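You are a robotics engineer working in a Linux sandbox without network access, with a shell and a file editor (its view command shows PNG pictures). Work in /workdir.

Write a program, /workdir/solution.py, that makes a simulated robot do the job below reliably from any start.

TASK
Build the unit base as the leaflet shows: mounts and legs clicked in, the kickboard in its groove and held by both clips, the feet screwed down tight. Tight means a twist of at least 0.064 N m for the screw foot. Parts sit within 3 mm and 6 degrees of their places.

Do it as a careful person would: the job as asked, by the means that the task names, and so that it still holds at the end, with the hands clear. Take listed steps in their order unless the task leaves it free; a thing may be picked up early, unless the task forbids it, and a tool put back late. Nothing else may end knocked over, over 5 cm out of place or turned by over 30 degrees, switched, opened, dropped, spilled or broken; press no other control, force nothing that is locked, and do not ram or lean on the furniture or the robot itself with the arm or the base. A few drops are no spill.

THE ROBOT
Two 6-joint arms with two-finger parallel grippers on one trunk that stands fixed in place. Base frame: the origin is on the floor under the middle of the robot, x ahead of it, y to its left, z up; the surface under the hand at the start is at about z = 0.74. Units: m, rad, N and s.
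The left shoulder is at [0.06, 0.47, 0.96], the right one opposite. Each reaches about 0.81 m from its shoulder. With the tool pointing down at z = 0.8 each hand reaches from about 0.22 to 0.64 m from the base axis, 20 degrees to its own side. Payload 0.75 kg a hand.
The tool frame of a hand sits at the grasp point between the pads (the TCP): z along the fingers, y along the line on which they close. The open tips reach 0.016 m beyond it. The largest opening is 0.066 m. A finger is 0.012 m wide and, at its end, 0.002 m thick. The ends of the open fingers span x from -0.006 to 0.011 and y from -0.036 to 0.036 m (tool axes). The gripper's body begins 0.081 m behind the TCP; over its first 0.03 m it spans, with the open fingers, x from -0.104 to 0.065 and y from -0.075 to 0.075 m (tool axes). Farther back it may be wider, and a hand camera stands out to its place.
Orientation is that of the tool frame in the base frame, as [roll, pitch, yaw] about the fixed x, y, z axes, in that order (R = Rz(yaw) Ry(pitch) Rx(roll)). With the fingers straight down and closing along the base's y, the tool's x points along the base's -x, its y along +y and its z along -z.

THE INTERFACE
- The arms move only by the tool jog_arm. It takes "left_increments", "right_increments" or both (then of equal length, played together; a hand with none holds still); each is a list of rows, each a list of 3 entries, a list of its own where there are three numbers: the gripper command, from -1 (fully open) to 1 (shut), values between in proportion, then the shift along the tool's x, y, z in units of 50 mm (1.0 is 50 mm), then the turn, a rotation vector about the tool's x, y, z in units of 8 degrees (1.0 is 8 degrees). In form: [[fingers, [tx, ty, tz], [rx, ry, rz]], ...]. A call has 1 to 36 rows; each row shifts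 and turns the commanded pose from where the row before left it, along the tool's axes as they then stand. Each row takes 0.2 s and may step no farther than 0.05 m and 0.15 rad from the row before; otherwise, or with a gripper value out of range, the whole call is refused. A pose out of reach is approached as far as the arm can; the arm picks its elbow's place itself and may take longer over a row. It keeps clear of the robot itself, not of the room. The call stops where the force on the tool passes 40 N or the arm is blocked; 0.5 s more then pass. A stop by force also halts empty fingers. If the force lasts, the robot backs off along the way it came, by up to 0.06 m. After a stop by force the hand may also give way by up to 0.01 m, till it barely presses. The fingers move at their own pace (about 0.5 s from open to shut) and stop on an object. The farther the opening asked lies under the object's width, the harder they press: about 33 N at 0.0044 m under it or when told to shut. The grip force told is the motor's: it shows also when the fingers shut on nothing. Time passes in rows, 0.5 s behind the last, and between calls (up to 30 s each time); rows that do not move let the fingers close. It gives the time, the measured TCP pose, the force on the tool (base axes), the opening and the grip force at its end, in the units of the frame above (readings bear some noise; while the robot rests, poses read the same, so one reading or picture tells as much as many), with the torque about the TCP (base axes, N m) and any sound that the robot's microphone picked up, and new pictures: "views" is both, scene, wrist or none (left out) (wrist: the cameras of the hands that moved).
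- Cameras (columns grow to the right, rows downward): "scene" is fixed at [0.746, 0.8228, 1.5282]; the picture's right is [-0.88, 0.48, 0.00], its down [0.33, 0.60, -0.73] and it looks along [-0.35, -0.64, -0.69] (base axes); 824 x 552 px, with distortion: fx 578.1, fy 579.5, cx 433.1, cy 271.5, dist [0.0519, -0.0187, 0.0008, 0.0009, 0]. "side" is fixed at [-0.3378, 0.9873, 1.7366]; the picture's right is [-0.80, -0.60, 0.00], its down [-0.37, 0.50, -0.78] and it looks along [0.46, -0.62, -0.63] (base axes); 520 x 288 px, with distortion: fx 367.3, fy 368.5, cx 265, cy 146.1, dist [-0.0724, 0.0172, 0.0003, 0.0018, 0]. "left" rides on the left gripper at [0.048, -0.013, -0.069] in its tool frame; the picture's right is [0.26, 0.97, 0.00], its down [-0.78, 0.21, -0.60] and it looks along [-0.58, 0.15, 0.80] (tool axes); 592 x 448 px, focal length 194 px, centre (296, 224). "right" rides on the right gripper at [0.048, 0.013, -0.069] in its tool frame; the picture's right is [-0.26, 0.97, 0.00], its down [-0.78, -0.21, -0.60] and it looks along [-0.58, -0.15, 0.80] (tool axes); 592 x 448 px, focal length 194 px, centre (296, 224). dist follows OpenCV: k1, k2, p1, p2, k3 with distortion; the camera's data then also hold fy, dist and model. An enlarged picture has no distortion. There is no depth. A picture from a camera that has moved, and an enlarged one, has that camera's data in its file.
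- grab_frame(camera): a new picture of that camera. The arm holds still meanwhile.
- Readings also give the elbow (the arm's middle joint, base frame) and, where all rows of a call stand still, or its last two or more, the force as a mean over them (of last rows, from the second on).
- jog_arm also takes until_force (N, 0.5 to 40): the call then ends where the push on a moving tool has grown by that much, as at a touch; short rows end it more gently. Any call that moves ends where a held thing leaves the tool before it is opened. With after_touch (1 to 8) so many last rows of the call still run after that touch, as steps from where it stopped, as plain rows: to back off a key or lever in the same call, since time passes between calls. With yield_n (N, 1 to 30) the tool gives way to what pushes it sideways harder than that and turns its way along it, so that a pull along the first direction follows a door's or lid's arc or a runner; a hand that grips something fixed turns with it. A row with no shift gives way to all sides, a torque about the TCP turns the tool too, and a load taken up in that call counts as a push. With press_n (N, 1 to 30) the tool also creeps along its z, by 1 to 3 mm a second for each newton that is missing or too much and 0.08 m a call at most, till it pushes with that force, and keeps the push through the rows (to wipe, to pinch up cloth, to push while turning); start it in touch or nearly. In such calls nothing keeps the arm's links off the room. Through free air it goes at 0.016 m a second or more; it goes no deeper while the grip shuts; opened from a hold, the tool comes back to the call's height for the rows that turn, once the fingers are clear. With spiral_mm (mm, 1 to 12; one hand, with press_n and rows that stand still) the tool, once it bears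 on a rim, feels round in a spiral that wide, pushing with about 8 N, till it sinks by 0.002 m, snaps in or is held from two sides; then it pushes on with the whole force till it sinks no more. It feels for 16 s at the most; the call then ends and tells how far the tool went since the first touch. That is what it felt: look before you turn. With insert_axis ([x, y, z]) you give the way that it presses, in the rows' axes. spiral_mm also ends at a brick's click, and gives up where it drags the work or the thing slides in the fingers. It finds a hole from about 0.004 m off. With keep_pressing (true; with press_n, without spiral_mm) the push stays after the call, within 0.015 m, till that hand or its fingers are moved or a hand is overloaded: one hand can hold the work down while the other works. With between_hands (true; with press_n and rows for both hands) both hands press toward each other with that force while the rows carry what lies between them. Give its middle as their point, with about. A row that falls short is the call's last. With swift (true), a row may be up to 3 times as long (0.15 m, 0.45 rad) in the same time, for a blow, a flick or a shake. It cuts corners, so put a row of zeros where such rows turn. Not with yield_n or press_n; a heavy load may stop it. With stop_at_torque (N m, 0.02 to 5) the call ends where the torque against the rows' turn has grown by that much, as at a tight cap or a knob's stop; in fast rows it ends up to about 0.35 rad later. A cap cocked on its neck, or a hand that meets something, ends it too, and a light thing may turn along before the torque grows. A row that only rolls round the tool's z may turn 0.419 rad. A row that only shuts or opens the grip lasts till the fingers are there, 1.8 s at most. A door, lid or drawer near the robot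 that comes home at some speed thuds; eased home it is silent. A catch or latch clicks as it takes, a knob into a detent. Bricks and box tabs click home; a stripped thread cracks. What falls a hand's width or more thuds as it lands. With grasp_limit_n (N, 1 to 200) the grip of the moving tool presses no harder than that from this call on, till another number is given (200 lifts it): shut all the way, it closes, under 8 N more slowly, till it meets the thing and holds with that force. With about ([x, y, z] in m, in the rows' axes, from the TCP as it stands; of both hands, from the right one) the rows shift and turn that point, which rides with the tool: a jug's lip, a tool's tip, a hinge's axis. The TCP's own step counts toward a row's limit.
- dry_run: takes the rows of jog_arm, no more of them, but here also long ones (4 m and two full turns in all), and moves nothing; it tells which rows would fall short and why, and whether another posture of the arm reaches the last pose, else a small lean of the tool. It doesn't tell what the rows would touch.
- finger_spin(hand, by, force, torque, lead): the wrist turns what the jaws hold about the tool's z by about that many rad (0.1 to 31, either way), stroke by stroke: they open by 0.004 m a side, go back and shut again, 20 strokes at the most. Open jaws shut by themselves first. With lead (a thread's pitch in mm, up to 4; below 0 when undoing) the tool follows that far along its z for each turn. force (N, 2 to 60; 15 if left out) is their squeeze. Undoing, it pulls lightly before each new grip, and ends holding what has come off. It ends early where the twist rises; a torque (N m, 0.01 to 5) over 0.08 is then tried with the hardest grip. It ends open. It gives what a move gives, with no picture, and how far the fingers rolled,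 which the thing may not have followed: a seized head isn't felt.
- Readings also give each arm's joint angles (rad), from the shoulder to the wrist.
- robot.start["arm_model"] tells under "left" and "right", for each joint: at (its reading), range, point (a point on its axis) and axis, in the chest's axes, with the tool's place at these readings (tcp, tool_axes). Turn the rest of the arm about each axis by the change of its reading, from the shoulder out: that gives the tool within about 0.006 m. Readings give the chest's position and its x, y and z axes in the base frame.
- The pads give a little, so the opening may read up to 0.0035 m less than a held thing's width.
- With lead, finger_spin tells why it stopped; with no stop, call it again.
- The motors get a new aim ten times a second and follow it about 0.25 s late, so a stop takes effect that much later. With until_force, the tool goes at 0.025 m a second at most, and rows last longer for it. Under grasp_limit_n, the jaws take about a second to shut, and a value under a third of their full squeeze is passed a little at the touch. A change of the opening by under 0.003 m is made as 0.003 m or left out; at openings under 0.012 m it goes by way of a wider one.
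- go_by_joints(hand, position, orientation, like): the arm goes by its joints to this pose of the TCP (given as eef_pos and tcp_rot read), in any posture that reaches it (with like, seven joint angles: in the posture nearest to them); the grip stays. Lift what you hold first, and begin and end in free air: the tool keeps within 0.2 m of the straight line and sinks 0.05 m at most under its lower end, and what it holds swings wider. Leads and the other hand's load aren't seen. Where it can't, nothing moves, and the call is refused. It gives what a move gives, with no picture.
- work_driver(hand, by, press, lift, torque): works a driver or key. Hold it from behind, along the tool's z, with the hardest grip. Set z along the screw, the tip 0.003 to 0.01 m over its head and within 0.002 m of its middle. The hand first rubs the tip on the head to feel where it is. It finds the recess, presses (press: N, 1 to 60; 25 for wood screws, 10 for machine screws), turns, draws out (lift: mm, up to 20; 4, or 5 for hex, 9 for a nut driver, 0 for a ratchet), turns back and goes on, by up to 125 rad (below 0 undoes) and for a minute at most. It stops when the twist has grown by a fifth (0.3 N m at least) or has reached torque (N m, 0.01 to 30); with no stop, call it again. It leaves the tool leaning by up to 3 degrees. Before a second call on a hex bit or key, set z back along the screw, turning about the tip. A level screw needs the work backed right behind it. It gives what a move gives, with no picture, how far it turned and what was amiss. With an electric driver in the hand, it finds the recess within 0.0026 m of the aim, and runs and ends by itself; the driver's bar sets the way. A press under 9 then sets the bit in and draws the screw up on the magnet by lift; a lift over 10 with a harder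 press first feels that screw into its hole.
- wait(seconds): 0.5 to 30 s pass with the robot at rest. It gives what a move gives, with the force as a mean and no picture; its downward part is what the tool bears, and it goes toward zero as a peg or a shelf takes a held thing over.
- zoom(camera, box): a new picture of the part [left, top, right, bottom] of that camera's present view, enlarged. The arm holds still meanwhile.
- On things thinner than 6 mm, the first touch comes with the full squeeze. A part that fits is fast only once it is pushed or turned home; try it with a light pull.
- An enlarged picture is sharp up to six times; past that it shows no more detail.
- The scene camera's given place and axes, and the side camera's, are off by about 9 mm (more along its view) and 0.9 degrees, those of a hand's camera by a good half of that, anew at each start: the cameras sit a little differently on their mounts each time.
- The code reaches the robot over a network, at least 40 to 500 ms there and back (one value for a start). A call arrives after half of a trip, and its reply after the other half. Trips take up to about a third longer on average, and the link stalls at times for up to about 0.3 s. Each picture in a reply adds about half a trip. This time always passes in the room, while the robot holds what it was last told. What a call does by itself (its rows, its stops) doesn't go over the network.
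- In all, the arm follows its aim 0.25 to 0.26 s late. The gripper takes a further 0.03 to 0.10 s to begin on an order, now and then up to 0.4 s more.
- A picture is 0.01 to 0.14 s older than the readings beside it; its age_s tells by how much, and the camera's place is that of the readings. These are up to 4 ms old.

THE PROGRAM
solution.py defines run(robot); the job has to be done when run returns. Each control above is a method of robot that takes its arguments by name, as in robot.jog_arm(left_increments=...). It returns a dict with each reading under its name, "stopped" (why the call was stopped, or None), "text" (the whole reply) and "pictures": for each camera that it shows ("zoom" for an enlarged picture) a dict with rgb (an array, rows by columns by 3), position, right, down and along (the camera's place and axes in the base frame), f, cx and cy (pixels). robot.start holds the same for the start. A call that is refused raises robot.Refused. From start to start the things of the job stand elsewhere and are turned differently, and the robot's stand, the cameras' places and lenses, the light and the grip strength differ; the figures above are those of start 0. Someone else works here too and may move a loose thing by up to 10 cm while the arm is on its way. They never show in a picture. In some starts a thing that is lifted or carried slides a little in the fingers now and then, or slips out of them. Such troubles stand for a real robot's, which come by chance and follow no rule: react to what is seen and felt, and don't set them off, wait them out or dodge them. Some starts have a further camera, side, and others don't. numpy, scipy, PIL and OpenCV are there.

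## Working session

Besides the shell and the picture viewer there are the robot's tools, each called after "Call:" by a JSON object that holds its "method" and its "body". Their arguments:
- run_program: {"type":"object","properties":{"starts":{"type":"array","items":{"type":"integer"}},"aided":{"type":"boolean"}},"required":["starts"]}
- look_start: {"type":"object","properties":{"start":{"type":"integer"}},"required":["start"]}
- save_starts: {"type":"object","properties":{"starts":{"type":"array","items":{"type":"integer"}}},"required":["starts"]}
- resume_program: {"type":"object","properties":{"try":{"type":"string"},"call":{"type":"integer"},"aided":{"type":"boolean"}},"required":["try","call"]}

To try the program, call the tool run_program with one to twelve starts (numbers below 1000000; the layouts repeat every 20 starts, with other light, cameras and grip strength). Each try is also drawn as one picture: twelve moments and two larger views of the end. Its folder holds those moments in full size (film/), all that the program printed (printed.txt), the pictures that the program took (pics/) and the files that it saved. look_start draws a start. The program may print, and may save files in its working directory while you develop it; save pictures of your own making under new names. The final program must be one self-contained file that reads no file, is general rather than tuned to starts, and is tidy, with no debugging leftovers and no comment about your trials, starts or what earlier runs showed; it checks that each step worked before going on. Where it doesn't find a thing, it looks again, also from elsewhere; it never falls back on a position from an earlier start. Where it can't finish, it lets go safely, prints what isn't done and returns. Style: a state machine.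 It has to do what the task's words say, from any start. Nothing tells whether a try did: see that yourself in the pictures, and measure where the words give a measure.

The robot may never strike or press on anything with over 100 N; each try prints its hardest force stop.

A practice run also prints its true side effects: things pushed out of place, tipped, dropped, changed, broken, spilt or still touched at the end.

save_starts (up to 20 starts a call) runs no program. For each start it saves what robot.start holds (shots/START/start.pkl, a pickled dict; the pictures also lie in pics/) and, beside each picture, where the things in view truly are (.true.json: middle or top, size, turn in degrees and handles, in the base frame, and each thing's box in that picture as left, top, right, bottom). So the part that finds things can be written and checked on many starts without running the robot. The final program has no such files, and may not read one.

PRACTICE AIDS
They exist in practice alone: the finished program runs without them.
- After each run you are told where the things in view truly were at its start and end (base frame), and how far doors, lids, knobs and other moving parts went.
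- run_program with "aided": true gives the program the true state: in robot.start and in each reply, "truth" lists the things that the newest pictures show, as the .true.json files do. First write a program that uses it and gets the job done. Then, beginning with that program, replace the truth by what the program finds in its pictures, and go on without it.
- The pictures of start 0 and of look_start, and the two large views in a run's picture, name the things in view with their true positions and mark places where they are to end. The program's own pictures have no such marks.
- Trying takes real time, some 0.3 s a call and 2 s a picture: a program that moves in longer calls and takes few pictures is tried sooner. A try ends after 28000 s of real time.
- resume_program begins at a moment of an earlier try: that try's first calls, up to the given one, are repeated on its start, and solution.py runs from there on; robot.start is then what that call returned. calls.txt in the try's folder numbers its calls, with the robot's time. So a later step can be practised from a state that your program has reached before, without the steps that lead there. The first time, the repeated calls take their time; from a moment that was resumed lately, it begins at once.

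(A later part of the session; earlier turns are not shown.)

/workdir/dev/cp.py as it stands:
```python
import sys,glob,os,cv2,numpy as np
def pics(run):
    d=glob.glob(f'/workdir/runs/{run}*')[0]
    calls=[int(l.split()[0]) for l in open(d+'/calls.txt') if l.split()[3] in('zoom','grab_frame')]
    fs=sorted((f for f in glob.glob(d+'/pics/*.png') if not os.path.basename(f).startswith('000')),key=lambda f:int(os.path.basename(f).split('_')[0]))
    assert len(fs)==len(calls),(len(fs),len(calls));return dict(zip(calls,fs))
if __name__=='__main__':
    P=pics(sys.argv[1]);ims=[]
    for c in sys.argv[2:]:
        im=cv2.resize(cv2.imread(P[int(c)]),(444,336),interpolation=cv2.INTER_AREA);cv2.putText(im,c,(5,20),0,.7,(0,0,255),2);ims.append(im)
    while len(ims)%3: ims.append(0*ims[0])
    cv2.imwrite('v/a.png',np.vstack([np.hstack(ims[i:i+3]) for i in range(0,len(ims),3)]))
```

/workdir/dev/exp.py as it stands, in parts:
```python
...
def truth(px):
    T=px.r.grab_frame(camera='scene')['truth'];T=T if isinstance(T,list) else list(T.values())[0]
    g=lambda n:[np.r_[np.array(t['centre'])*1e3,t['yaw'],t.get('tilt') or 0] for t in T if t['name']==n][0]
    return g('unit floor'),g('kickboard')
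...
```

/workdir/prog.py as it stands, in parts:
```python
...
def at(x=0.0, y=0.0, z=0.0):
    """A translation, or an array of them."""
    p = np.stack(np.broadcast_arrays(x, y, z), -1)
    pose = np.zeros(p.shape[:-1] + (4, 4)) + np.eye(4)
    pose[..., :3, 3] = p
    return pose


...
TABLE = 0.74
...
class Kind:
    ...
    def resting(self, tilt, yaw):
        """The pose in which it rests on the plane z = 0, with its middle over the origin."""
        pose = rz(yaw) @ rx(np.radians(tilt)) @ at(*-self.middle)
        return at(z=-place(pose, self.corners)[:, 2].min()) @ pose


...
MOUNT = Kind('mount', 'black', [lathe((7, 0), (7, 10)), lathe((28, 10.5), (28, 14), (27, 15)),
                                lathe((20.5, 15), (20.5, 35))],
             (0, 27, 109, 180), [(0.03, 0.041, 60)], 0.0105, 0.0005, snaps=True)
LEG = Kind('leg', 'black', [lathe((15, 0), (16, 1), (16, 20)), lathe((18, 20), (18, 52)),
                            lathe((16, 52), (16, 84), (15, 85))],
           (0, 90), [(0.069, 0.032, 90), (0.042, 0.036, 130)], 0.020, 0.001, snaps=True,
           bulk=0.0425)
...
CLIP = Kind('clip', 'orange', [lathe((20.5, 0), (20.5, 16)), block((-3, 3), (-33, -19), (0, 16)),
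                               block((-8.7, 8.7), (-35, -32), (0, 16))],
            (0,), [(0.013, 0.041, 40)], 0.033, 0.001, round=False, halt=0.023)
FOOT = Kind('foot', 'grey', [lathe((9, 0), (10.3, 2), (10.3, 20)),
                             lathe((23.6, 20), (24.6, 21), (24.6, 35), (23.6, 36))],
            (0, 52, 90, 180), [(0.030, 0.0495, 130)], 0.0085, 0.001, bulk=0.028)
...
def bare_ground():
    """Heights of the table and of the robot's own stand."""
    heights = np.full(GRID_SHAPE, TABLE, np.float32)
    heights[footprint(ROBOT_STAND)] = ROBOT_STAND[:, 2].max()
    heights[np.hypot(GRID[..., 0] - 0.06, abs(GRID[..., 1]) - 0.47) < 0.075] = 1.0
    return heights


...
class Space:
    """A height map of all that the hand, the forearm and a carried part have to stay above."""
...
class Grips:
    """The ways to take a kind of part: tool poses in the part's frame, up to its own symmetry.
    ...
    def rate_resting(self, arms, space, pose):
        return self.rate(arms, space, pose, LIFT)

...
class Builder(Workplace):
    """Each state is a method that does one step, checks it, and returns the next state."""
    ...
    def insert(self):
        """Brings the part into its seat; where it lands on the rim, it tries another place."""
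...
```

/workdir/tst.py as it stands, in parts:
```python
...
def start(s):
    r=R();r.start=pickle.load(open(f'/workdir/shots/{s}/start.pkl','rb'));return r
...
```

View /workdir/v/a.png

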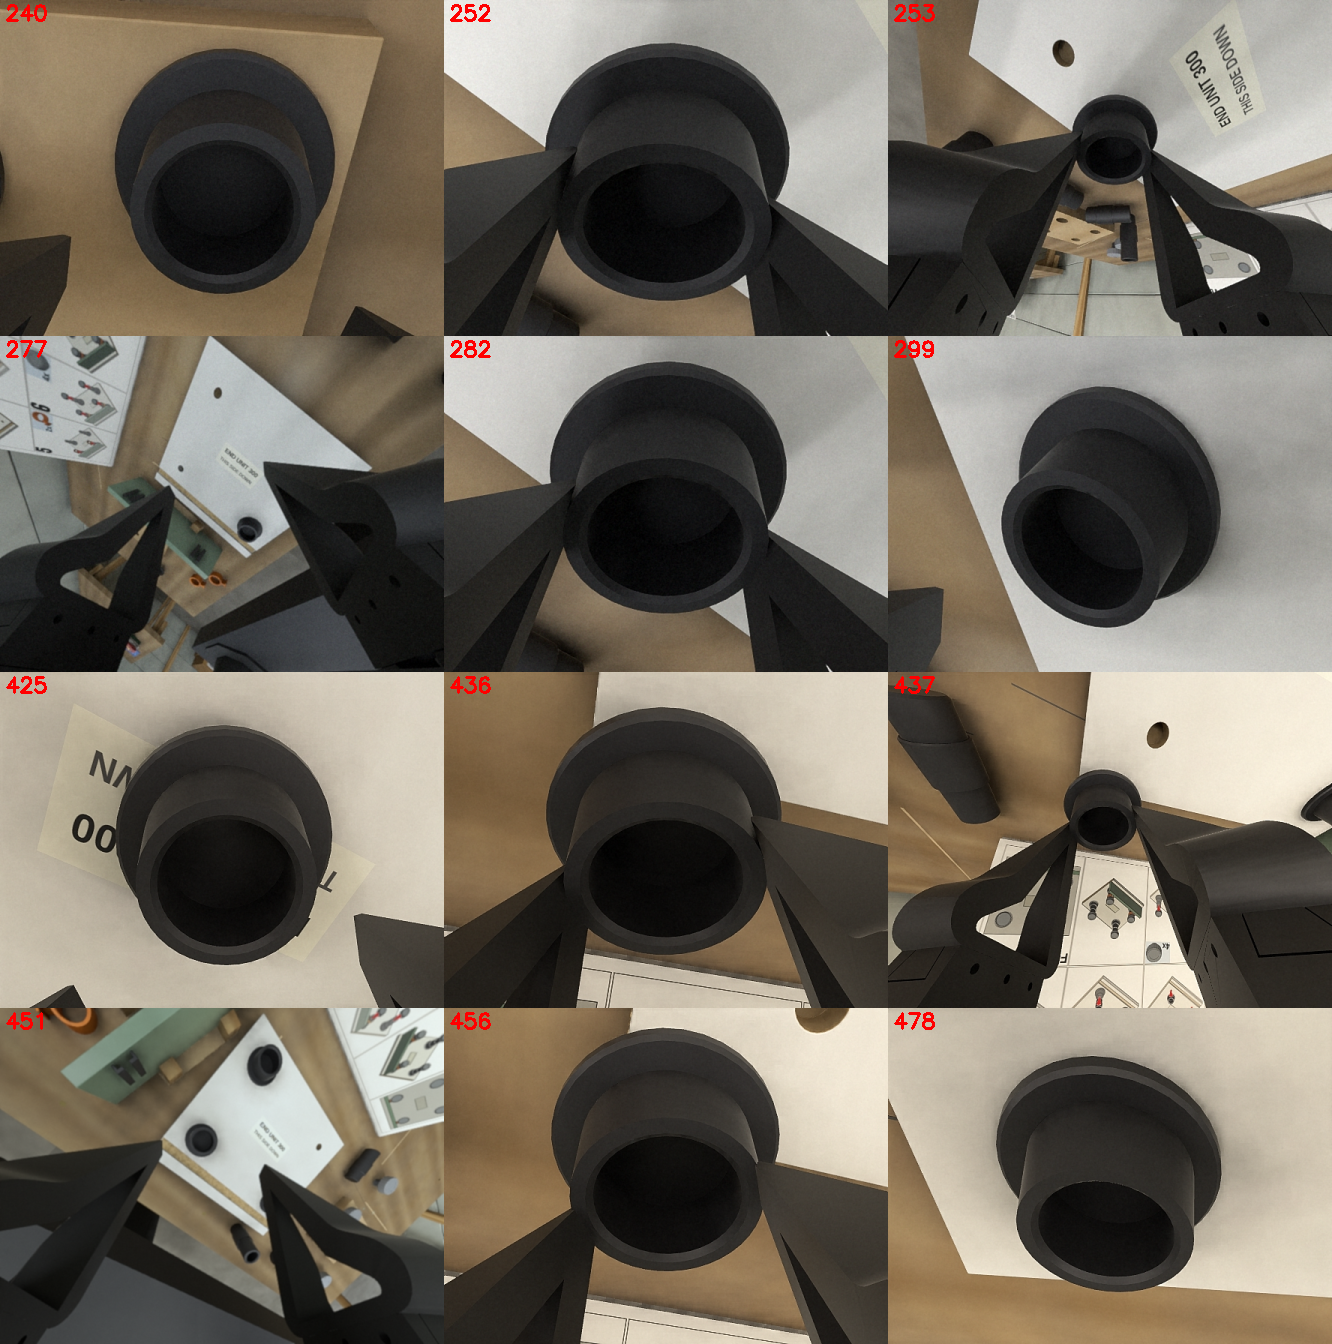

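Call:
{"method": "run_program", "body": {"starts": [504,509,510,512,516,517]}}

```text
start 504: the program ran to its end; ended at 2753 s after 1578 calls; force stops 0; side effects: none; picture: runs/049_start504/film.png
truly, at the start (base frame, m): unit floor middle [0.385, -0.044, 0.749], turned -92.0 degrees; kickboard middle [0.385, 0.16, 0.789], turned 174.0 degrees; kickboard clip middle [0.264, 0.437, 0.748], turned -19.0 degrees; kickboard clip middle [0.276, 0.273, 0.748], turned 44.0 degrees; leg mount middle [0.395, 0.384, 0.764], turned -97.0 degrees; unit leg middle [0.285, -0.305, 0.758], turned 174.0 degrees; screw foot middle [0.447, -0.563, 0.758], turned 34.0 degrees; leg mount middle [0.384, 0.298, 0.764], turned -97.0 degrees; unit leg middle [0.317, -0.236, 0.758], turned -176.0 degrees; screw foot middle [0.61, -0.351, 0.758], turned 25.0 degrees; leg mount middle [0.71, 0.283, 0.757], turned -101.0 degrees; unit leg middle [0.426, -0.258, 0.758], turned -35.0 degrees; screw foot middle [0.268, -0.426, 0.758], turned 28.0 degrees; leg mount middle [0.469, 0.287, 0.764], turned -97.0 degrees; unit leg middle [0.561, -0.271, 0.758], turned 174.0 degrees; screw foot middle [0.697, -0.344, 0.758], turned 35.0 degrees
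truly, at the end (base frame, m): unit floor middle [0.345, -0.167, 0.749], turned -90.0 degrees; kickboard middle [0.238, -0.166, 0.797], turned -90.0 degrees; kickboard clip middle [0.271, -0.267, 0.822], turned -92.0 degrees; kickboard clip middle [0.27, -0.067, 0.822], turned -92.0 degrees; leg mount middle [0.436, -0.267, 0.765], turned 143.0 degrees; unit leg middle [0.278, -0.267, 0.805], turned 126.0 degrees; screw foot middle [0.277, -0.067, 0.845], turned 92.0 degrees; leg mount middle [0.435, -0.067, 0.765], turned -108.0 degrees; unit leg middle [0.436, -0.267, 0.805], turned 129.0 degrees; screw foot middle [0.278, -0.267, 0.845], turned 83.0 degrees; leg mount middle [0.278, -0.267, 0.765], turned -150.0 degrees; unit leg middle [0.277, -0.067, 0.805], turned 128.0 degrees; screw foot middle [0.436, -0.267, 0.845], turned 116.0 degrees; leg mount middle [0.277, -0.067, 0.765], turned -101.0 degrees; unit leg middle [0.435, -0.067, 0.805], turned -11.0 degrees; screw foot middle [0.435, -0.067, 0.845], turned 0.0 degrees
The unit base is built.

start 509: the program ran to its end; ended at 3008 s after 1542 calls; force stops 0; side effects: none; picture: runs/049_start509/film.png
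truly, at the start (base frame, m): unit floor middle [0.481, 0.057, 0.749], turned -89.0 degrees; kickboard middle [0.526, 0.276, 0.789], turned -172.0 degrees; kickboard clip middle [0.324, 0.511, 0.748], turned -80.0 degrees; kickboard clip middle [0.368, 0.376, 0.748], turned -100.0 degrees; leg mount middle [0.488, 0.575, 0.757], turned 84.0 degrees; unit leg middle [0.349, -0.159, 0.758], turned 67.0 degrees; screw foot middle [0.347, -0.252, 0.758], turned 43.0 degrees; leg mount middle [0.507, 0.367, 0.764], turned -90.0 degrees; unit leg middle [0.477, -0.155, 0.758], turned 1.0 degrees; screw foot middle [0.69, -0.381, 0.758], turned -95.0 degrees; leg mount middle [0.708, 0.451, 0.757], turned 155.0 degrees; unit leg middle [0.534, -0.141, 0.758], turned 50.0 degrees; screw foot middle [0.511, -0.45, 0.758], turned 162.0 degrees; leg mount middle [0.593, 0.367, 0.764], turned -90.0 degrees; unit leg middle [0.632, -0.169, 0.782], turned -57.0 degrees; screw foot middle [0.647, -0.25, 0.758], turned -159.0 degrees
truly, at the end (base frame, m): unit floor middle [0.351, -0.002, 0.749], turned -86.0 degrees; kickboard middle [0.243, -0.01, 0.797], turned -86.0 degrees; kickboard clip middle [0.284, -0.107, 0.822], turned -87.0 degrees; kickboard clip middle [0.268, 0.092, 0.822], turned -87.0 degrees; leg mount middle [0.291, -0.107, 0.765], turned 6.0 degrees; unit leg middle [0.433, 0.105, 0.805], turned -156.0 degrees; screw foot middle [0.448, -0.095, 0.845], turned 49.0 degrees; leg mount middle [0.275, 0.092, 0.765], turned -112.0 degrees; unit leg middle [0.291, -0.107, 0.805], turned -45.0 degrees; screw foot middle [0.433, 0.105, 0.845], turned -84.0 degrees; leg mount middle [0.448, -0.095, 0.765], turned 110.0 degrees; unit leg middle [0.275, 0.092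, 0.805], turned -90.0 degrees; screw foot middle [0.291, -0.107, 0.845], turned -152.0 degrees; leg mount middle [0.433, 0.105, 0.765], turned -73.0 degrees; unit leg middle [0.448, -0.095, 0.805], turned -40.0 degrees; screw foot middle [0.275, 0.092, 0.845], turned -105.0 degrees
The unit base is built.

start 510: the program ran to its end; ended at 3402 s after 1795 calls; force stops 0; side effects: none; picture: runs/049_start510/film.png
truly, at the start (base frame, m): unit floor middle [0.5, 0.101, 0.749], turned 81.0 degrees; kickboard middle [0.517, 0.324, 0.789], turned 178.0 degrees; kickboard clip middle [0.395, 0.563, 0.748], turned 21.0 degrees; kickboard clip middle [0.345, 0.417, 0.748], turned 13.0 degrees; leg mount middle [0.499, 0.498, 0.764], turned -79.0 degrees; unit leg middle [0.349, -0.128, 0.758], turned -28.0 degrees; screw foot middle [0.345, -0.331, 0.758], turned -150.0 degrees; leg mount middle [0.515, 0.414, 0.764], turned -79.0 degrees; unit leg middle [0.468, -0.113, 0.782], turned -92.0 degrees; screw foot middle [0.663, -0.329, 0.758], turned 133.0 degrees; leg mount middle [0.712, 0.52, 0.757], turned 123.0 degrees; unit leg middle [0.558, -0.128, 0.758], turned -8.0 degrees; screw foot middle [0.579, -0.377, 0.758], turned 15.0 degrees; leg mount middle [0.6, 0.43, 0.764], turned -79.0 degrees; unit leg middle [0.705, -0.186, 0.758], turned -164.0 degrees; screw foot middle [0.387, -0.247, 0.758], turned 142.0 degrees
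truly, at the end (base frame, m): unit floor middle [0.374, 0.159, 0.749], turned 81.0 degrees; kickboard middle [0.48, 0.142, 0.797], turned 81.0 degrees; kickboard clip middle [0.464, 0.246, 0.822], turned 81.0 degrees; kickboard clip middle [0.432, 0.048, 0.822], turned 81.0 degrees; leg mount middle [0.456, 0.247, 0.765], turned -95.0 degrees; unit leg middle [0.3, 0.272, 0.805], turned -73.0 degrees; screw foot middle [0.456, 0.247, 0.845], turned -26.0 degrees; leg mount middle [0.269, 0.074, 0.765], turned -137.0 degrees; unit leg middle [0.269, 0.074, 0.805], turned -71.0 degrees; screw foot middle [0.3, 0.272, 0.845], turned 89.0 degrees; leg mount middle [0.425, 0.049, 0.765], turned 66.0 degrees; unit leg middle [0.456, 0.247, 0.805], turned -67.0 degrees; screw foot middle [0.269, 0.074, 0.845], turned 73.0 degrees; leg mount middle [0.3, 0.272, 0.765], turned -107.0 degrees; unit leg middle [0.425, 0.049, 0.805], turned 38.0 degrees; screw foot middle [0.425, 0.049, 0.845], turned -141.0 degrees
pick: the leg is not under the hand
pick: the fingers do not get around the leg
The unit base is built.

start 512: the program ran to its end; ended at 3029 s after 1570 calls; force stops 0; side effects: none; picture: runs/049_start512/film.png
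truly, at the start (base frame, m): unit floor middle [0.424, 0.122, 0.749], turned -89.0 degrees; kickboard middle [0.425, 0.327, 0.789], turned -177.0 degrees; kickboard clip middle [0.298, 0.514, 0.748], turned -8.0 degrees; kickboard clip middle [0.326, 0.418, 0.748], turned -63.0 degrees; leg mount middle [0.46, 0.531, 0.764], turned -88.0 degrees; unit leg middle [0.282, -0.086, 0.758], turned -166.0 degrees; screw foot middle [0.581, -0.305, 0.758], turned -26.0 degrees; leg mount middle [0.463, 0.445, 0.764], turned -88.0 degrees; unit leg middle [0.331, -0.133, 0.758], turned 3.0 degrees; screw foot middle [0.607, -0.21, 0.758], turned -107.0 degrees; leg mount middle [0.68, 0.35, 0.757], turned -63.0 degrees; unit leg middle [0.499, -0.094, 0.758], turned -126.0 degrees; screw foot middle [0.283, -0.286, 0.758], turned 67.0 degrees; leg mount middle [0.549, 0.448, 0.764], turned -88.0 degrees; unit leg middle [0.591, -0.133, 0.758], turned 86.0 degrees; screw foot middle [0.368, -0.411, 0.758], turned -91.0 degrees
truly, at the end (base frame, m): unit floor middle [0.352, 0.015, 0.749], turned -89.0 degrees; kickboard middle [0.245, 0.013, 0.797], turned -89.0 degrees; kickboard clip middle [0.28, -0.087, 0.822], turned -89.0 degrees; kickboard clip middle [0.275, 0.114, 0.822], turned -89.0 degrees; leg mount middle [0.282, 0.114, 0.765], turned -111.0 degrees; unit leg middle [0.286, -0.086, 0.805], turned -117.0 degrees; screw foot middle [0.44, 0.117, 0.845], turned 69.0 degrees; leg mount middle [0.44, 0.117, 0.765], turned -100.0 degrees; unit leg middle [0.282, 0.114, 0.805], turned -58.0 degrees; screw foot middle [0.282, 0.114, 0.845], turned -61.0 degrees; leg mount middle [0.444, -0.083, 0.765], turned -12.0 degrees; unit leg middle [0.44, 0.117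, 0.805], turned -108.0 degrees; screw foot middle [0.444, -0.083, 0.845], turned 72.0 degrees; leg mount middle [0.286, -0.086, 0.765], turned -140.0 degrees; unit leg middle [0.444, -0.083, 0.805], turned -119.0 degrees; screw foot middle [0.286, -0.086, 0.845], turned -42.0 degrees
The unit base is built.

start 516: the program ran to its end; ended at 2060 s after 949 calls; force stops 0; side effects: none; picture: runs/049_start516/film.png
truly, at the start (base frame, m): unit floor middle [0.433, 0.024, 0.749], turned -90.0 degrees; kickboard middle [0.477, 0.23, 0.789], turned -179.0 degrees; kickboard clip middle [0.372, 0.455, 0.748], turned -93.0 degrees; kickboard clip middle [0.371, 0.35, 0.748], turned -167.0 degrees; leg mount middle [0.454, 0.41, 0.764], turned -89.0 degrees; unit leg middle [0.335, -0.322, 0.758], turned 64.0 degrees; screw foot middle [0.647, -0.139, 0.758], turned -94.0 degrees; leg mount middle [0.456, 0.324, 0.764], turned -89.0 degrees; unit leg middle [0.361, -0.208, 0.782], turned -86.0 degrees; screw foot middle [0.267, -0.413, 0.758], turned -96.0 degrees; leg mount middle [0.516, 0.519, 0.757], turned 86.0 degrees; unit leg middle [0.419, -0.236, 0.782], turned -62.0 degrees; screw foot middle [0.696, -0.231, 0.758], turned -106.0 degrees; leg mount middle [0.729, 0.334, 0.757], turned -160.0 degrees; unit leg middle [0.526, -0.187, 0.758], turned 31.0 degrees; screw foot middle [0.615, -0.311, 0.758], turned -171.0 degrees
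truly, at the end (base frame, m): unit floor middle [0.432, 0.024, 0.749], turned -90.0 degrees; kickboard middle [0.477, 0.23, 0.789], turned -179.0 degrees; kickboard clip middle [0.372, 0.455, 0.748], turned -93.0 degrees; kickboard clip middle [0.371, 0.35, 0.748], turned -167.0 degrees; leg mount middle [0.364, 0.124, 0.765], turned -124.0 degrees; unit leg middle [0.335, -0.322, 0.758], turned 64.0 degrees; screw foot middle [0.647, -0.139, 0.758], turned -94.0 degrees; leg mount middle [0.364, -0.076, 0.765], turned -86.0 degrees; unit leg middle [0.361, -0.208, 0.782], turned -86.0 degrees; screw foot middle [0.267, -0.413, 0.758], turned -96.0 degrees; leg mount middle [0.522, 0.124, 0.765], turned 34.0 degrees; unit leg middle [0.419, -0.236, 0.782], turned -62.0 degrees; screw foot middle [0.696, -0.231, 0.758], turned -106.0 degrees; leg mount middle [0.816, 0.327, 0.758], turned -160.0 degrees; unit leg middle [0.526, -0.187, 0.758], turned 31.0 degrees; screw foot middle [0.615, -0.311, 0.758], turned -171.0 degrees
insert: left arm: does not come to its aim
examine: the mount is not where it was
make_room: there is no way to take a mount to its seat
make_room: there is no way to take a mount to its seat
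make_room: there is no way to take a mount to its seat
make_room: there is no way to take a mount to its seat
make_room: there is no way to take a mount to its seat
make_room: there is no way to take a mount to its seat
make_room: there is no way to take a mount to its seat
make_room: there is no way to take a mount to its seat
make_room: there is no way to take a mount to its seat
make_room: there is no way to take a mount to its seat
make_room: there is no way to take a mount to its seat
make_room: there is no way to take a mount to its seat
make_room: there is no way to take a mount to its seat
make_room: there is no way to take a mount to its seat
make_room: there is no way to take a mount to its seat
make_room: there is no way to take a mount to its seat
make_room: there is no way to take a mount to its seat
make_room: there is no way to take a mount to its seat
make_room: there is no way to take a mount to its seat
make_room: there is no way to take a mount to its seat
make_room: there is no way to take a mount to its seat
make_room: there is no way to take a mount to its seat
make_room: there is no way to take a mount to its seat
make_room: there is no way to take a mount to its seat
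make_room: there is no way to take a mount to its seat
make_room: there is no way to take a mount to its seat
make_room: there is no way to take a mount to its seat
make_room: there is no way to take a mount to its seat
Not done: mount, leg, leg, leg, leg, kickboard, clip, clip, foot, foot, foot, foot

start 517: the program ran to its end; ended at 3140 s after 1662 calls; force stops 0; side effects: none; picture: runs/049_start517/film.png
truly, at the start (base frame, m): unit floor middle [0.413, 0.066, 0.749], turned -93.0 degrees; kickboard middle [0.469, 0.274, 0.789], turned 175.0 degrees; kickboard clip middle [0.382, 0.481, 0.748], turned -88.0 degrees; kickboard clip middle [0.347, 0.357, 0.748], turned -30.0 degrees; leg mount middle [0.568, 0.573, 0.757], turned 55.0 degrees; unit leg middle [0.318, -0.206, 0.758], turned 127.0 degrees; screw foot middle [0.466, -0.427, 0.758], turned 46.0 degrees; leg mount middle [0.457, 0.367, 0.764], turned -90.0 degrees; unit leg middle [0.412, -0.153, 0.758], turned 131.0 degrees; screw foot middle [0.32, -0.351, 0.758], turned 127.0 degrees; leg mount middle [0.543, 0.453, 0.764], turned -90.0 degrees; unit leg middle [0.477, -0.149, 0.758], turned 82.0 degrees; screw foot middle [0.549, -0.42, 0.758], turned 158.0 degrees; leg mount middle [0.643, 0.432, 0.757], turned -157.0 degrees; unit leg middle [0.62, -0.037, 0.758], turned 0.0 degrees; screw foot middle [0.618, -0.148, 0.758], turned 167.0 degrees
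truly, at the end (base frame, m): unit floor middle [0.349, 0.038, 0.749], turned -94.0 degrees; kickboard middle [0.241, 0.047, 0.797], turned -94.0 degrees; kickboard clip middle [0.281, 0.143, 0.822], turned -95.0 degrees; kickboard clip middle [0.267, -0.057, 0.822], turned -95.0 degrees; leg mount middle [0.432, -0.068, 0.765], turned -52.0 degrees; unit leg middle [0.446, 0.131, 0.805], turned -167.0 degrees; screw foot middle [0.432, -0.068, 0.845], turned 92.0 degrees; leg mount middle [0.446, 0.131, 0.765], turned -110.0 degrees; unit leg middle [0.288, 0.142, 0.805], turned 150.0 degrees; screw foot middle [0.274, -0.057, 0.845], turned 151.0 degrees; leg mount middle [0.288, 0.142, 0.765], turned -129.0 degrees; unit leg middle [0.274, -0.057, 0.805], turned 10.0 degrees; screw foot middle [0.446, 0.131, 0.845], turned 122.0 degrees; leg mount middle [0.274, -0.057, 0.765], turned 136.0 degrees; unit leg middle [0.432, -0.068, 0.805], turned 65.0 degrees; screw foot middle [0.288, 0.142, 0.845], turned -152.0 degrees
tighten: the foot is not seen on its leg
tighten: the foot is not seen on its leg
The unit base is built.
```

```bash
cd /workdir && for s in 516; do echo "== $s"; awk '$1>155 && $1<560 && $4!="jog_arm"{printf "%s%s ",$1,substr($4,1,2)}' runs/049_start$s/calls.txt; echo; done; ls runs/049_start516/film; cat src/d_space.py
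```

```text
== 516
157gr 160gr 164zo 169zo 175zo 186zo 187gr 205zo 206gr 211zo 216zo 222zo 233zo 234gr 253zo 254gr 259zo 264zo 270zo 281zo 282gr 291go 295gr 300zo 301gr 317zo 318gr 323zo 328zo 336gr 339gr 342gr 345gr 348gr 351gr 358gr 361gr 364gr 367gr 370gr 373gr 380gr 383gr 386gr 389gr 392gr 395gr 402gr 405gr 408gr 411gr 414gr 417gr 424gr 427gr 430gr 433gr 436gr 439gr 446gr 449gr 452gr 455gr 458gr 461gr 468gr 471gr 474gr 477gr 480gr 483gr 490gr 493gr 496gr 499gr 502gr 505gr 512gr 515gr 518gr 521gr 524gr 527gr 534gr 537gr 540gr 543gr 546gr 549gr 556gr 559gr 
00_0s.png
01_46s.png
02_94s.png
03_179s.png
04_290s.png
05_485s.png
06_711s.png
07_877s.png
08_1084s.png
09_1417s.png
10_1754s.png
11_2060s.png


# -------------------------------------------------------------------------------- free space

CELL = 0.0025
GRID_LOW, GRID_SHAPE = np.array([-0.1, -0.9]), (440, 720)
GRID = GRID_LOW + CELL * np.stack(np.indices(GRID_SHAPE), -1)
UNSEEN_HEIGHT = 0.81  # up to here there may be a part that has been moved since it was seen


def fill_hull(image, points, value=1):
    """Paints the convex hull of (column, row) points."""
    corners = np.round(np.clip(points, -8000, 8000) * 16).astype(np.int32)
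    cv2.fillConvexPoly(image, cv2.convexHull(corners), value, shift=4)
    return image


def grown(image, radius):
    size = 2 * int(round(radius)) + 1
    return cv2.dilate(image, cv2.getStructuringElement(cv2.MORPH_ELLIPSE, (size, size)))


def footprint(points):
    """The grid cells under the convex hull of some points."""
    cells = (points[:, 1::-1] - GRID_LOW[::-1]) / CELL
    return fill_hull(np.zeros(GRID_SHAPE, np.uint8), cells) > 0


def look_up(image, points):
    """The values of a grid map under some points."""
    cells = np.round((points[..., :2] - GRID_LOW) / CELL).astype(int)
    cells = np.clip(cells, 0, np.array(GRID_SHAPE) - 1)
    return image[cells[..., 0], cells[..., 1]]


def bare_ground():
    """Heights of the table and of the robot's own stand."""
    heights = np.full(GRID_SHAPE, TABLE, np.float32)
    heights[footprint(ROBOT_STAND)] = ROBOT_STAND[:, 2].max()
    heights[np.hypot(GRID[..., 0] - 0.06, abs(GRID[..., 1]) - 0.47) < 0.075] = 1.0
    return heights


def finger_points(opening):
    """Points on the two fingers, in the tool frame."""
    points = []
    for back in (0, 4, 9, 15, 22, 31, 42, 55, 70):
        half, thick = 5 + 0.29 * back, 2.5 + 0.48 * back
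        points += [(3 + x * half, side * (500 * opening + y * thick), 15.5 - back)
                   for x in (-1, 0, 1) for y in (0, 1) for side in (-1, 1)]
    return np.array(points) / 1000


BODY_POINTS = np.concatenate([
    block(np.linspace(-104, 65, 9), np.linspace(-75, 75, 8), [-81]),
    block((-104, -20, 65), (-75, 0, 75), [-111]),
    block((35, 55, 72), (-35, 0, 35), [-56]),
    block((-45, 45), (-45, 45), (-160, -230))])


class Space:
    """A height map of all that the hand, the forearm and a carried part have to stay above."""

    def __init__(self, ground, solids):
        self.heights = ground.copy()
        for points in solids:
            under = footprint(points)
            self.heights[under] = np.maximum(self.heights[under], points[:, 2].max())
        self.maps = {margin: grown(self.heights, margin / 1000 / CELL) for margin in (2, 7, 12, 25)}

    def gap(self, points, margin):
        """The least height of points over all that lies within a margin (mm) beside them."""
        return (points[..., 2] - look_up(self.maps[margin], points)).min(-1)

    @staticmethod
    def _body(arm, q):
        forearm = place(arm.elbow(q), block(np.linspace(60, 300, 7), (-30, 30), [0]))
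        return np.concatenate([place(arm.tool_at(q), BODY_POINTS), forearm - 0.045 * Z], -2)

    def crowding(self, arm, q, opening, nipping):
        """A cost for postures that come close to things; infinite where they would touch."""
        fingers, body = place(arm.tool_at(q), finger_points(opening)), self._body(arm, q)
        cost = (0.6 * (self.gap(fingers, 7) < 0) + 0.15 * (self.gap(fingers, 12) < 0)
                + np.clip(1 - self.gap(body, 25) / 0.02, 0, 1))
        cost[self.gap(body, 12) <= 0.004] += 3 if nipping else np.inf
        return np.where((self.gap(fingers, 2) > 0) & (self.gap(body, 7) > 0.001), cost, np.inf)

    def headroom(self, arm, q, margin, ground=TABLE):
        """The least height over things along a path, for the arm and for what it carries."""
        hand = np.concatenate([finger_points(arm.opening or 0.05), *arm.load])
        points = np.concatenate([place(arm.tool_at(q), hand), self._body(arm, q)], -2)
        return np.minimum(self.gap(points, margin), points[..., 2].min(-1) - ground).min(-1)

    @staticmethod
    def _climb(arm, q, height):
        """The path from a posture up to a height, drawn in as far as the reach asks."""
        tool = arm.tool_at(q)
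        inward = unit((arm.shoulder - spot(tool)) * [1, 1, 0])
        rise = max(height - tool[2, 3], 0)
        for pull in (0.0, 0.01, 0.02, 0.04, 0.06, 0.09, 0.12, -0.03, -0.06):
            top = at(*(rise * Z + pull * inward)) @ tool
            if np.isfinite(arm.strain(arm.joints_for(top))):
                path = np.vstack([q, arm.joints_for(straight(tool, top, 0.012))])
                if abs(np.diff(path, axis=0)).max() < 0.4:
                    return path
        return q[None]

    def route(self, arm, goal):
        """Three legs to a posture: up, across at the lowest clear height, and down."""
        best, best_room = None, -np.inf
        for height in np.arange(0.80, 1.13, 0.02):
            up, down = self._climb(arm, arm.goal, height), self._climb(arm, goal, height)[::-1]
            probe = arm.forward(np.linspace(up[-1], down[0], 20))
            length = sum(max(norm(step[:3]), 0.22 * norm(step[3:]))
                         for step in map(step_of, inv(probe[:-1]) @ probe[1:]))
            across = np.linspace(up[-1], down[0], int(length / 0.012) + 2)
            room = (min(self.headroom(arm, across, 25, UNSEEN_HEIGHT) - 0.025, 0)
                    + min(self.headroom(arm, np.vstack([up, down]), 2) + 0.004, 0))
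            if room > best_room + 0.002:
                best, best_room = (up, across, down), room
            if room >= 0:
                break
        return best
```

View /workdir/runs/049_start516/film.png

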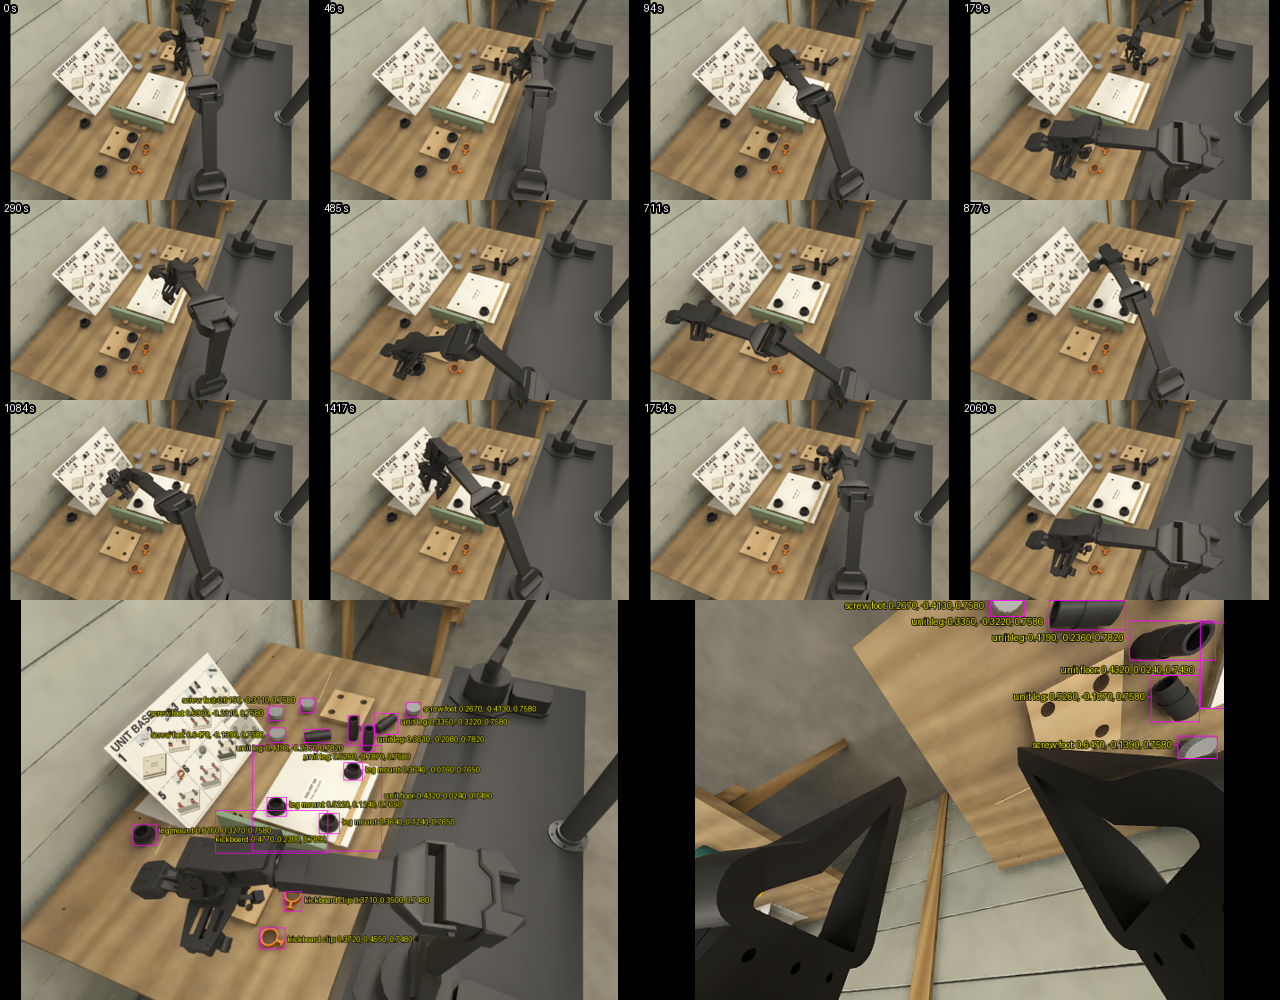

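```bash
cd /workdir && python3 dev/cp.py 049_start516 323 328 339 342 345 348 && sed -n 318,337p runs/049_start516/calls.txt | tr '\n' ';'; python3 - <<'EOF'
import sys; sys.path.insert(0,'/workdir')
from tst import *
for t in lay.truth(16):
    if t['name']=='leg mount': print(t)
b=Builder(start(16))
sp=Space(bare_ground(),[])
for kind,tilts in((MOUNT,(0,27,109,180)),(LEG,(0,90)),(FOOT,(0,52,180)),(CLIP,(0,))):
  for tilt in tilts:
    out=[]
    for nip in(False,True):
      g=Grips(kind,nip);row=[]
      for yaw in np.radians([0,45,90,135,180,225,270,315]):
        far=0
        for r in np.arange(0.6,0.8,0.01):
            c,_=g.rate_resting(b.arms[:1],sp,at(0.06+r,0.47,TABLE)@kind.resting(tilt,yaw))
            if np.isfinite(c).any(): far=r
        row.append(far)
        if tilt in(0,180) and kind.round: break
      out.append(np.array(row))
    print(kind.name,tilt,*out)
EOF
```

```text
318 648.4 s grab_frame;319 650.9 s jog_arm;320 657.0 s jog_arm;321 658.6 s jog_arm;322 659.5 s jog_arm;323 659.7 s zoom;324 661.5 s jog_arm;325 666.2 s jog_arm;326 668.5 s jog_arm;327 669.4 s jog_arm;328 669.5 s zoom;329 671.1 s jog_arm;330 672.0 s jog_arm;331 672.9 s jog_arm;332 675.0 s jog_arm;333 680.9 s jog_arm;334 686.9 s jog_arm;335 687.8 s jog_arm;336 688.0 s grab_frame;337 692.7 s jog_arm;{'name': 'leg mount', 'centre': [0.454, 0.41, 0.764], 'size': [0.056, 0.056, 0.035], 'yaw': -89.0, 'tilt': 0, 'foot_top_z': [0.747, 0.782], 'box': [185, 193, 197, 205]}
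{'name': 'leg mount', 'centre': [0.456, 0.324, 0.764], 'size': [0.056, 0.056, 0.035], 'yaw': -89.0, 'tilt': 0, 'foot_top_z': [0.747, 0.782], 'box': [198, 181, 209, 193]}
{'name': 'leg mount', 'centre': [0.516, 0.519, 0.757], 'size': [0.056, 0.056, 0.035], 'yaw': 86.0, 'tilt': 0, 'foot_top_z': [0.74, 0.775], 'box': [159, 202, 172, 214]}
{'name': 'leg mount', 'centre': [0.729, 0.334, 0.757], 'size': [0.056, 0.056, 0.035], 'yaw': -160.0, 'tilt': 0, 'foot_top_z': [0.74, 0.775], 'box': [160, 156, 171, 167]}
mount 0 [0.73] [0.73]
mount 27 [0.73 0.71 0.69 0.71 0.73 0.73 0.73 0.73] [0.73 0.71 0.69 0.71 0.73 0.73 0.73 0.73]
mount 109 [0.   0.   0.   0.   0.   0.68 0.74 0.68] [0.   0.   0.   0.   0.   0.7  0.74 0.7 ]
mount 180 [0] [0]
leg 0 [0.74] [0.75]
leg 90 [0.66 0.69 0.71 0.69 0.66 0.7  0.74 0.7 ] [0.73 0.73 0.75 0.73 0.73 0.73 0.75 0.73]
foot 0 [0.73] [0.73]
foot 52 [0.68 0.72 0.7  0.72 0.68 0.69 0.73 0.69] [0.68 0.72 0.72 0.72 0.68 0.69 0.73 0.69]
foot 180 [0] [0]
clip 0 [0.63 0.7  0.71 0.7  0.63 0.7  0.71 0.7 ] [0.66 0.71 0.71 0.71 0.66 0.71 0.71 0.71]
```

View /workdir/v/a.png

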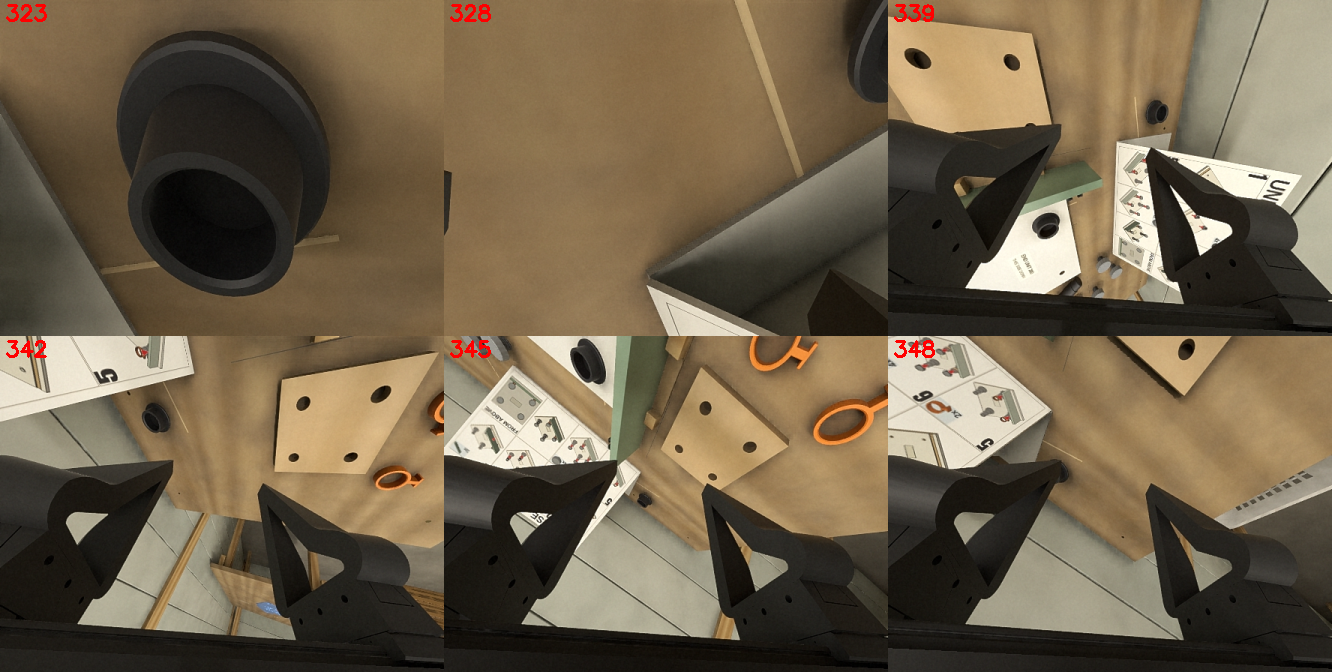

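```bash
cd /workdir && awk '$1>1050 && $4!="jog_arm"{printf "%s%s ",$1,substr($4,1,2)}' runs/049_start517/calls.txt; echo; echo; awk '$1>400 && $1<1050 && $4!="jog_arm"{printf "%s%s ",$1,substr($4,1,2)}' runs/049_start510/calls.txt
```

```text
1056zo 1073zo 1087zo 1123zo 1129zo 1134zo 1140zo 1151zo 1152gr 1153zo 1172zo 1173gr 1179gr 1180zo 1197zo 1211zo 1225zo 1259zo 1265zo 1270zo 1276zo 1287zo 1288gr 1289zo 1308zo 1309gr 1316gr 1317zo 1330zo 1331zo 1340gr 1343gr 1346zo 1347gr 1354gr 1355zo 1370zo 1392zo 1393zo 1402gr 1405gr 1408gr 1411zo 1412gr 1419gr 1420zo 1455zo 1462zo 1467zo 1473zo 1484zo 1485gr 1498zo 1503zo 1509zo 1519zo 1520gr 1521zo 1536zo 1537gr 1542gr 1543zo 1556zo 1570zo 1587zo 1625zo 1631zo 1634zo 1638zo 1655zo 1658zo 

401gr 407zo 412zo 418zo 429zo 430gr 431zo 450zo 451gr 456zo 462zo 467zo 478zo 479gr 491zo 496zo 502zo 513zo 514gr 515zo 532zo 533gr 538zo 543zo 551zo 562zo 563gr 575zo 578zo 584zo 599zo 600gr 601zo 621zo 622gr 628zo 633zo 639zo 647gr 651gr 654gr 657gr 660gr 663gr 666gr 669gr 672gr 675gr 678gr 681gr 684gr 687gr 690gr 693gr 697gr 700gr 703gr 706gr 709gr 712gr 715gr 718gr 721gr 724gr 729zo 734zo 740zo 751zo 752gr 766zo 770zo 776zo 792gr 796gr 799gr 802gr 805gr 808gr 812gr 815gr 818gr 821gr 824gr 827zo 831zo 837zo 850zo 851gr 864zo 869zo 874zo 887zo 888gr 889zo 907zo 908gr 914zo 934gr 939zo 953gr 956zo 960zo 965zo 977zo 978gr 979zo 1004zo 1007zo 1012zo 1032zo 1036zo 1041zo 1044zo 1048zo 
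```

```bash
cd /workdir && python3 dev/cp.py 049_start517 1316 1317 1330 1331 1346 1355 1370 1392 1393 1411 1420 1455; sed -n 1314,1335p runs/049_start517/calls.txt | tr '\n' ';'
```

```text
1314 2514.0 s jog_arm;1315 2515.0 s jog_arm;1316 2515.3 s grab_frame;1317 2515.8 s zoom;1318 2517.0 s jog_arm;1319 2519.0 s jog_arm;1320 2521.0 s jog_arm;1321 2523.2 s jog_arm;1322 2525.1 s jog_arm;1323 2526.1 s jog_arm;1324 2528.1 s jog_arm;1325 2529.1 s jog_arm;1326 2537.1 s jog_arm;1327 2538.1 s jog_arm;1328 2539.7 s jog_arm;1329 2540.7 s jog_arm;1330 2541.0 s zoom;1331 2541.5 s zoom;1332 2543.1 s jog_arm;1333 2544.1 s jog_arm;1334 2545.1 s jog_arm;1335 2547.1 s jog_arm;
```

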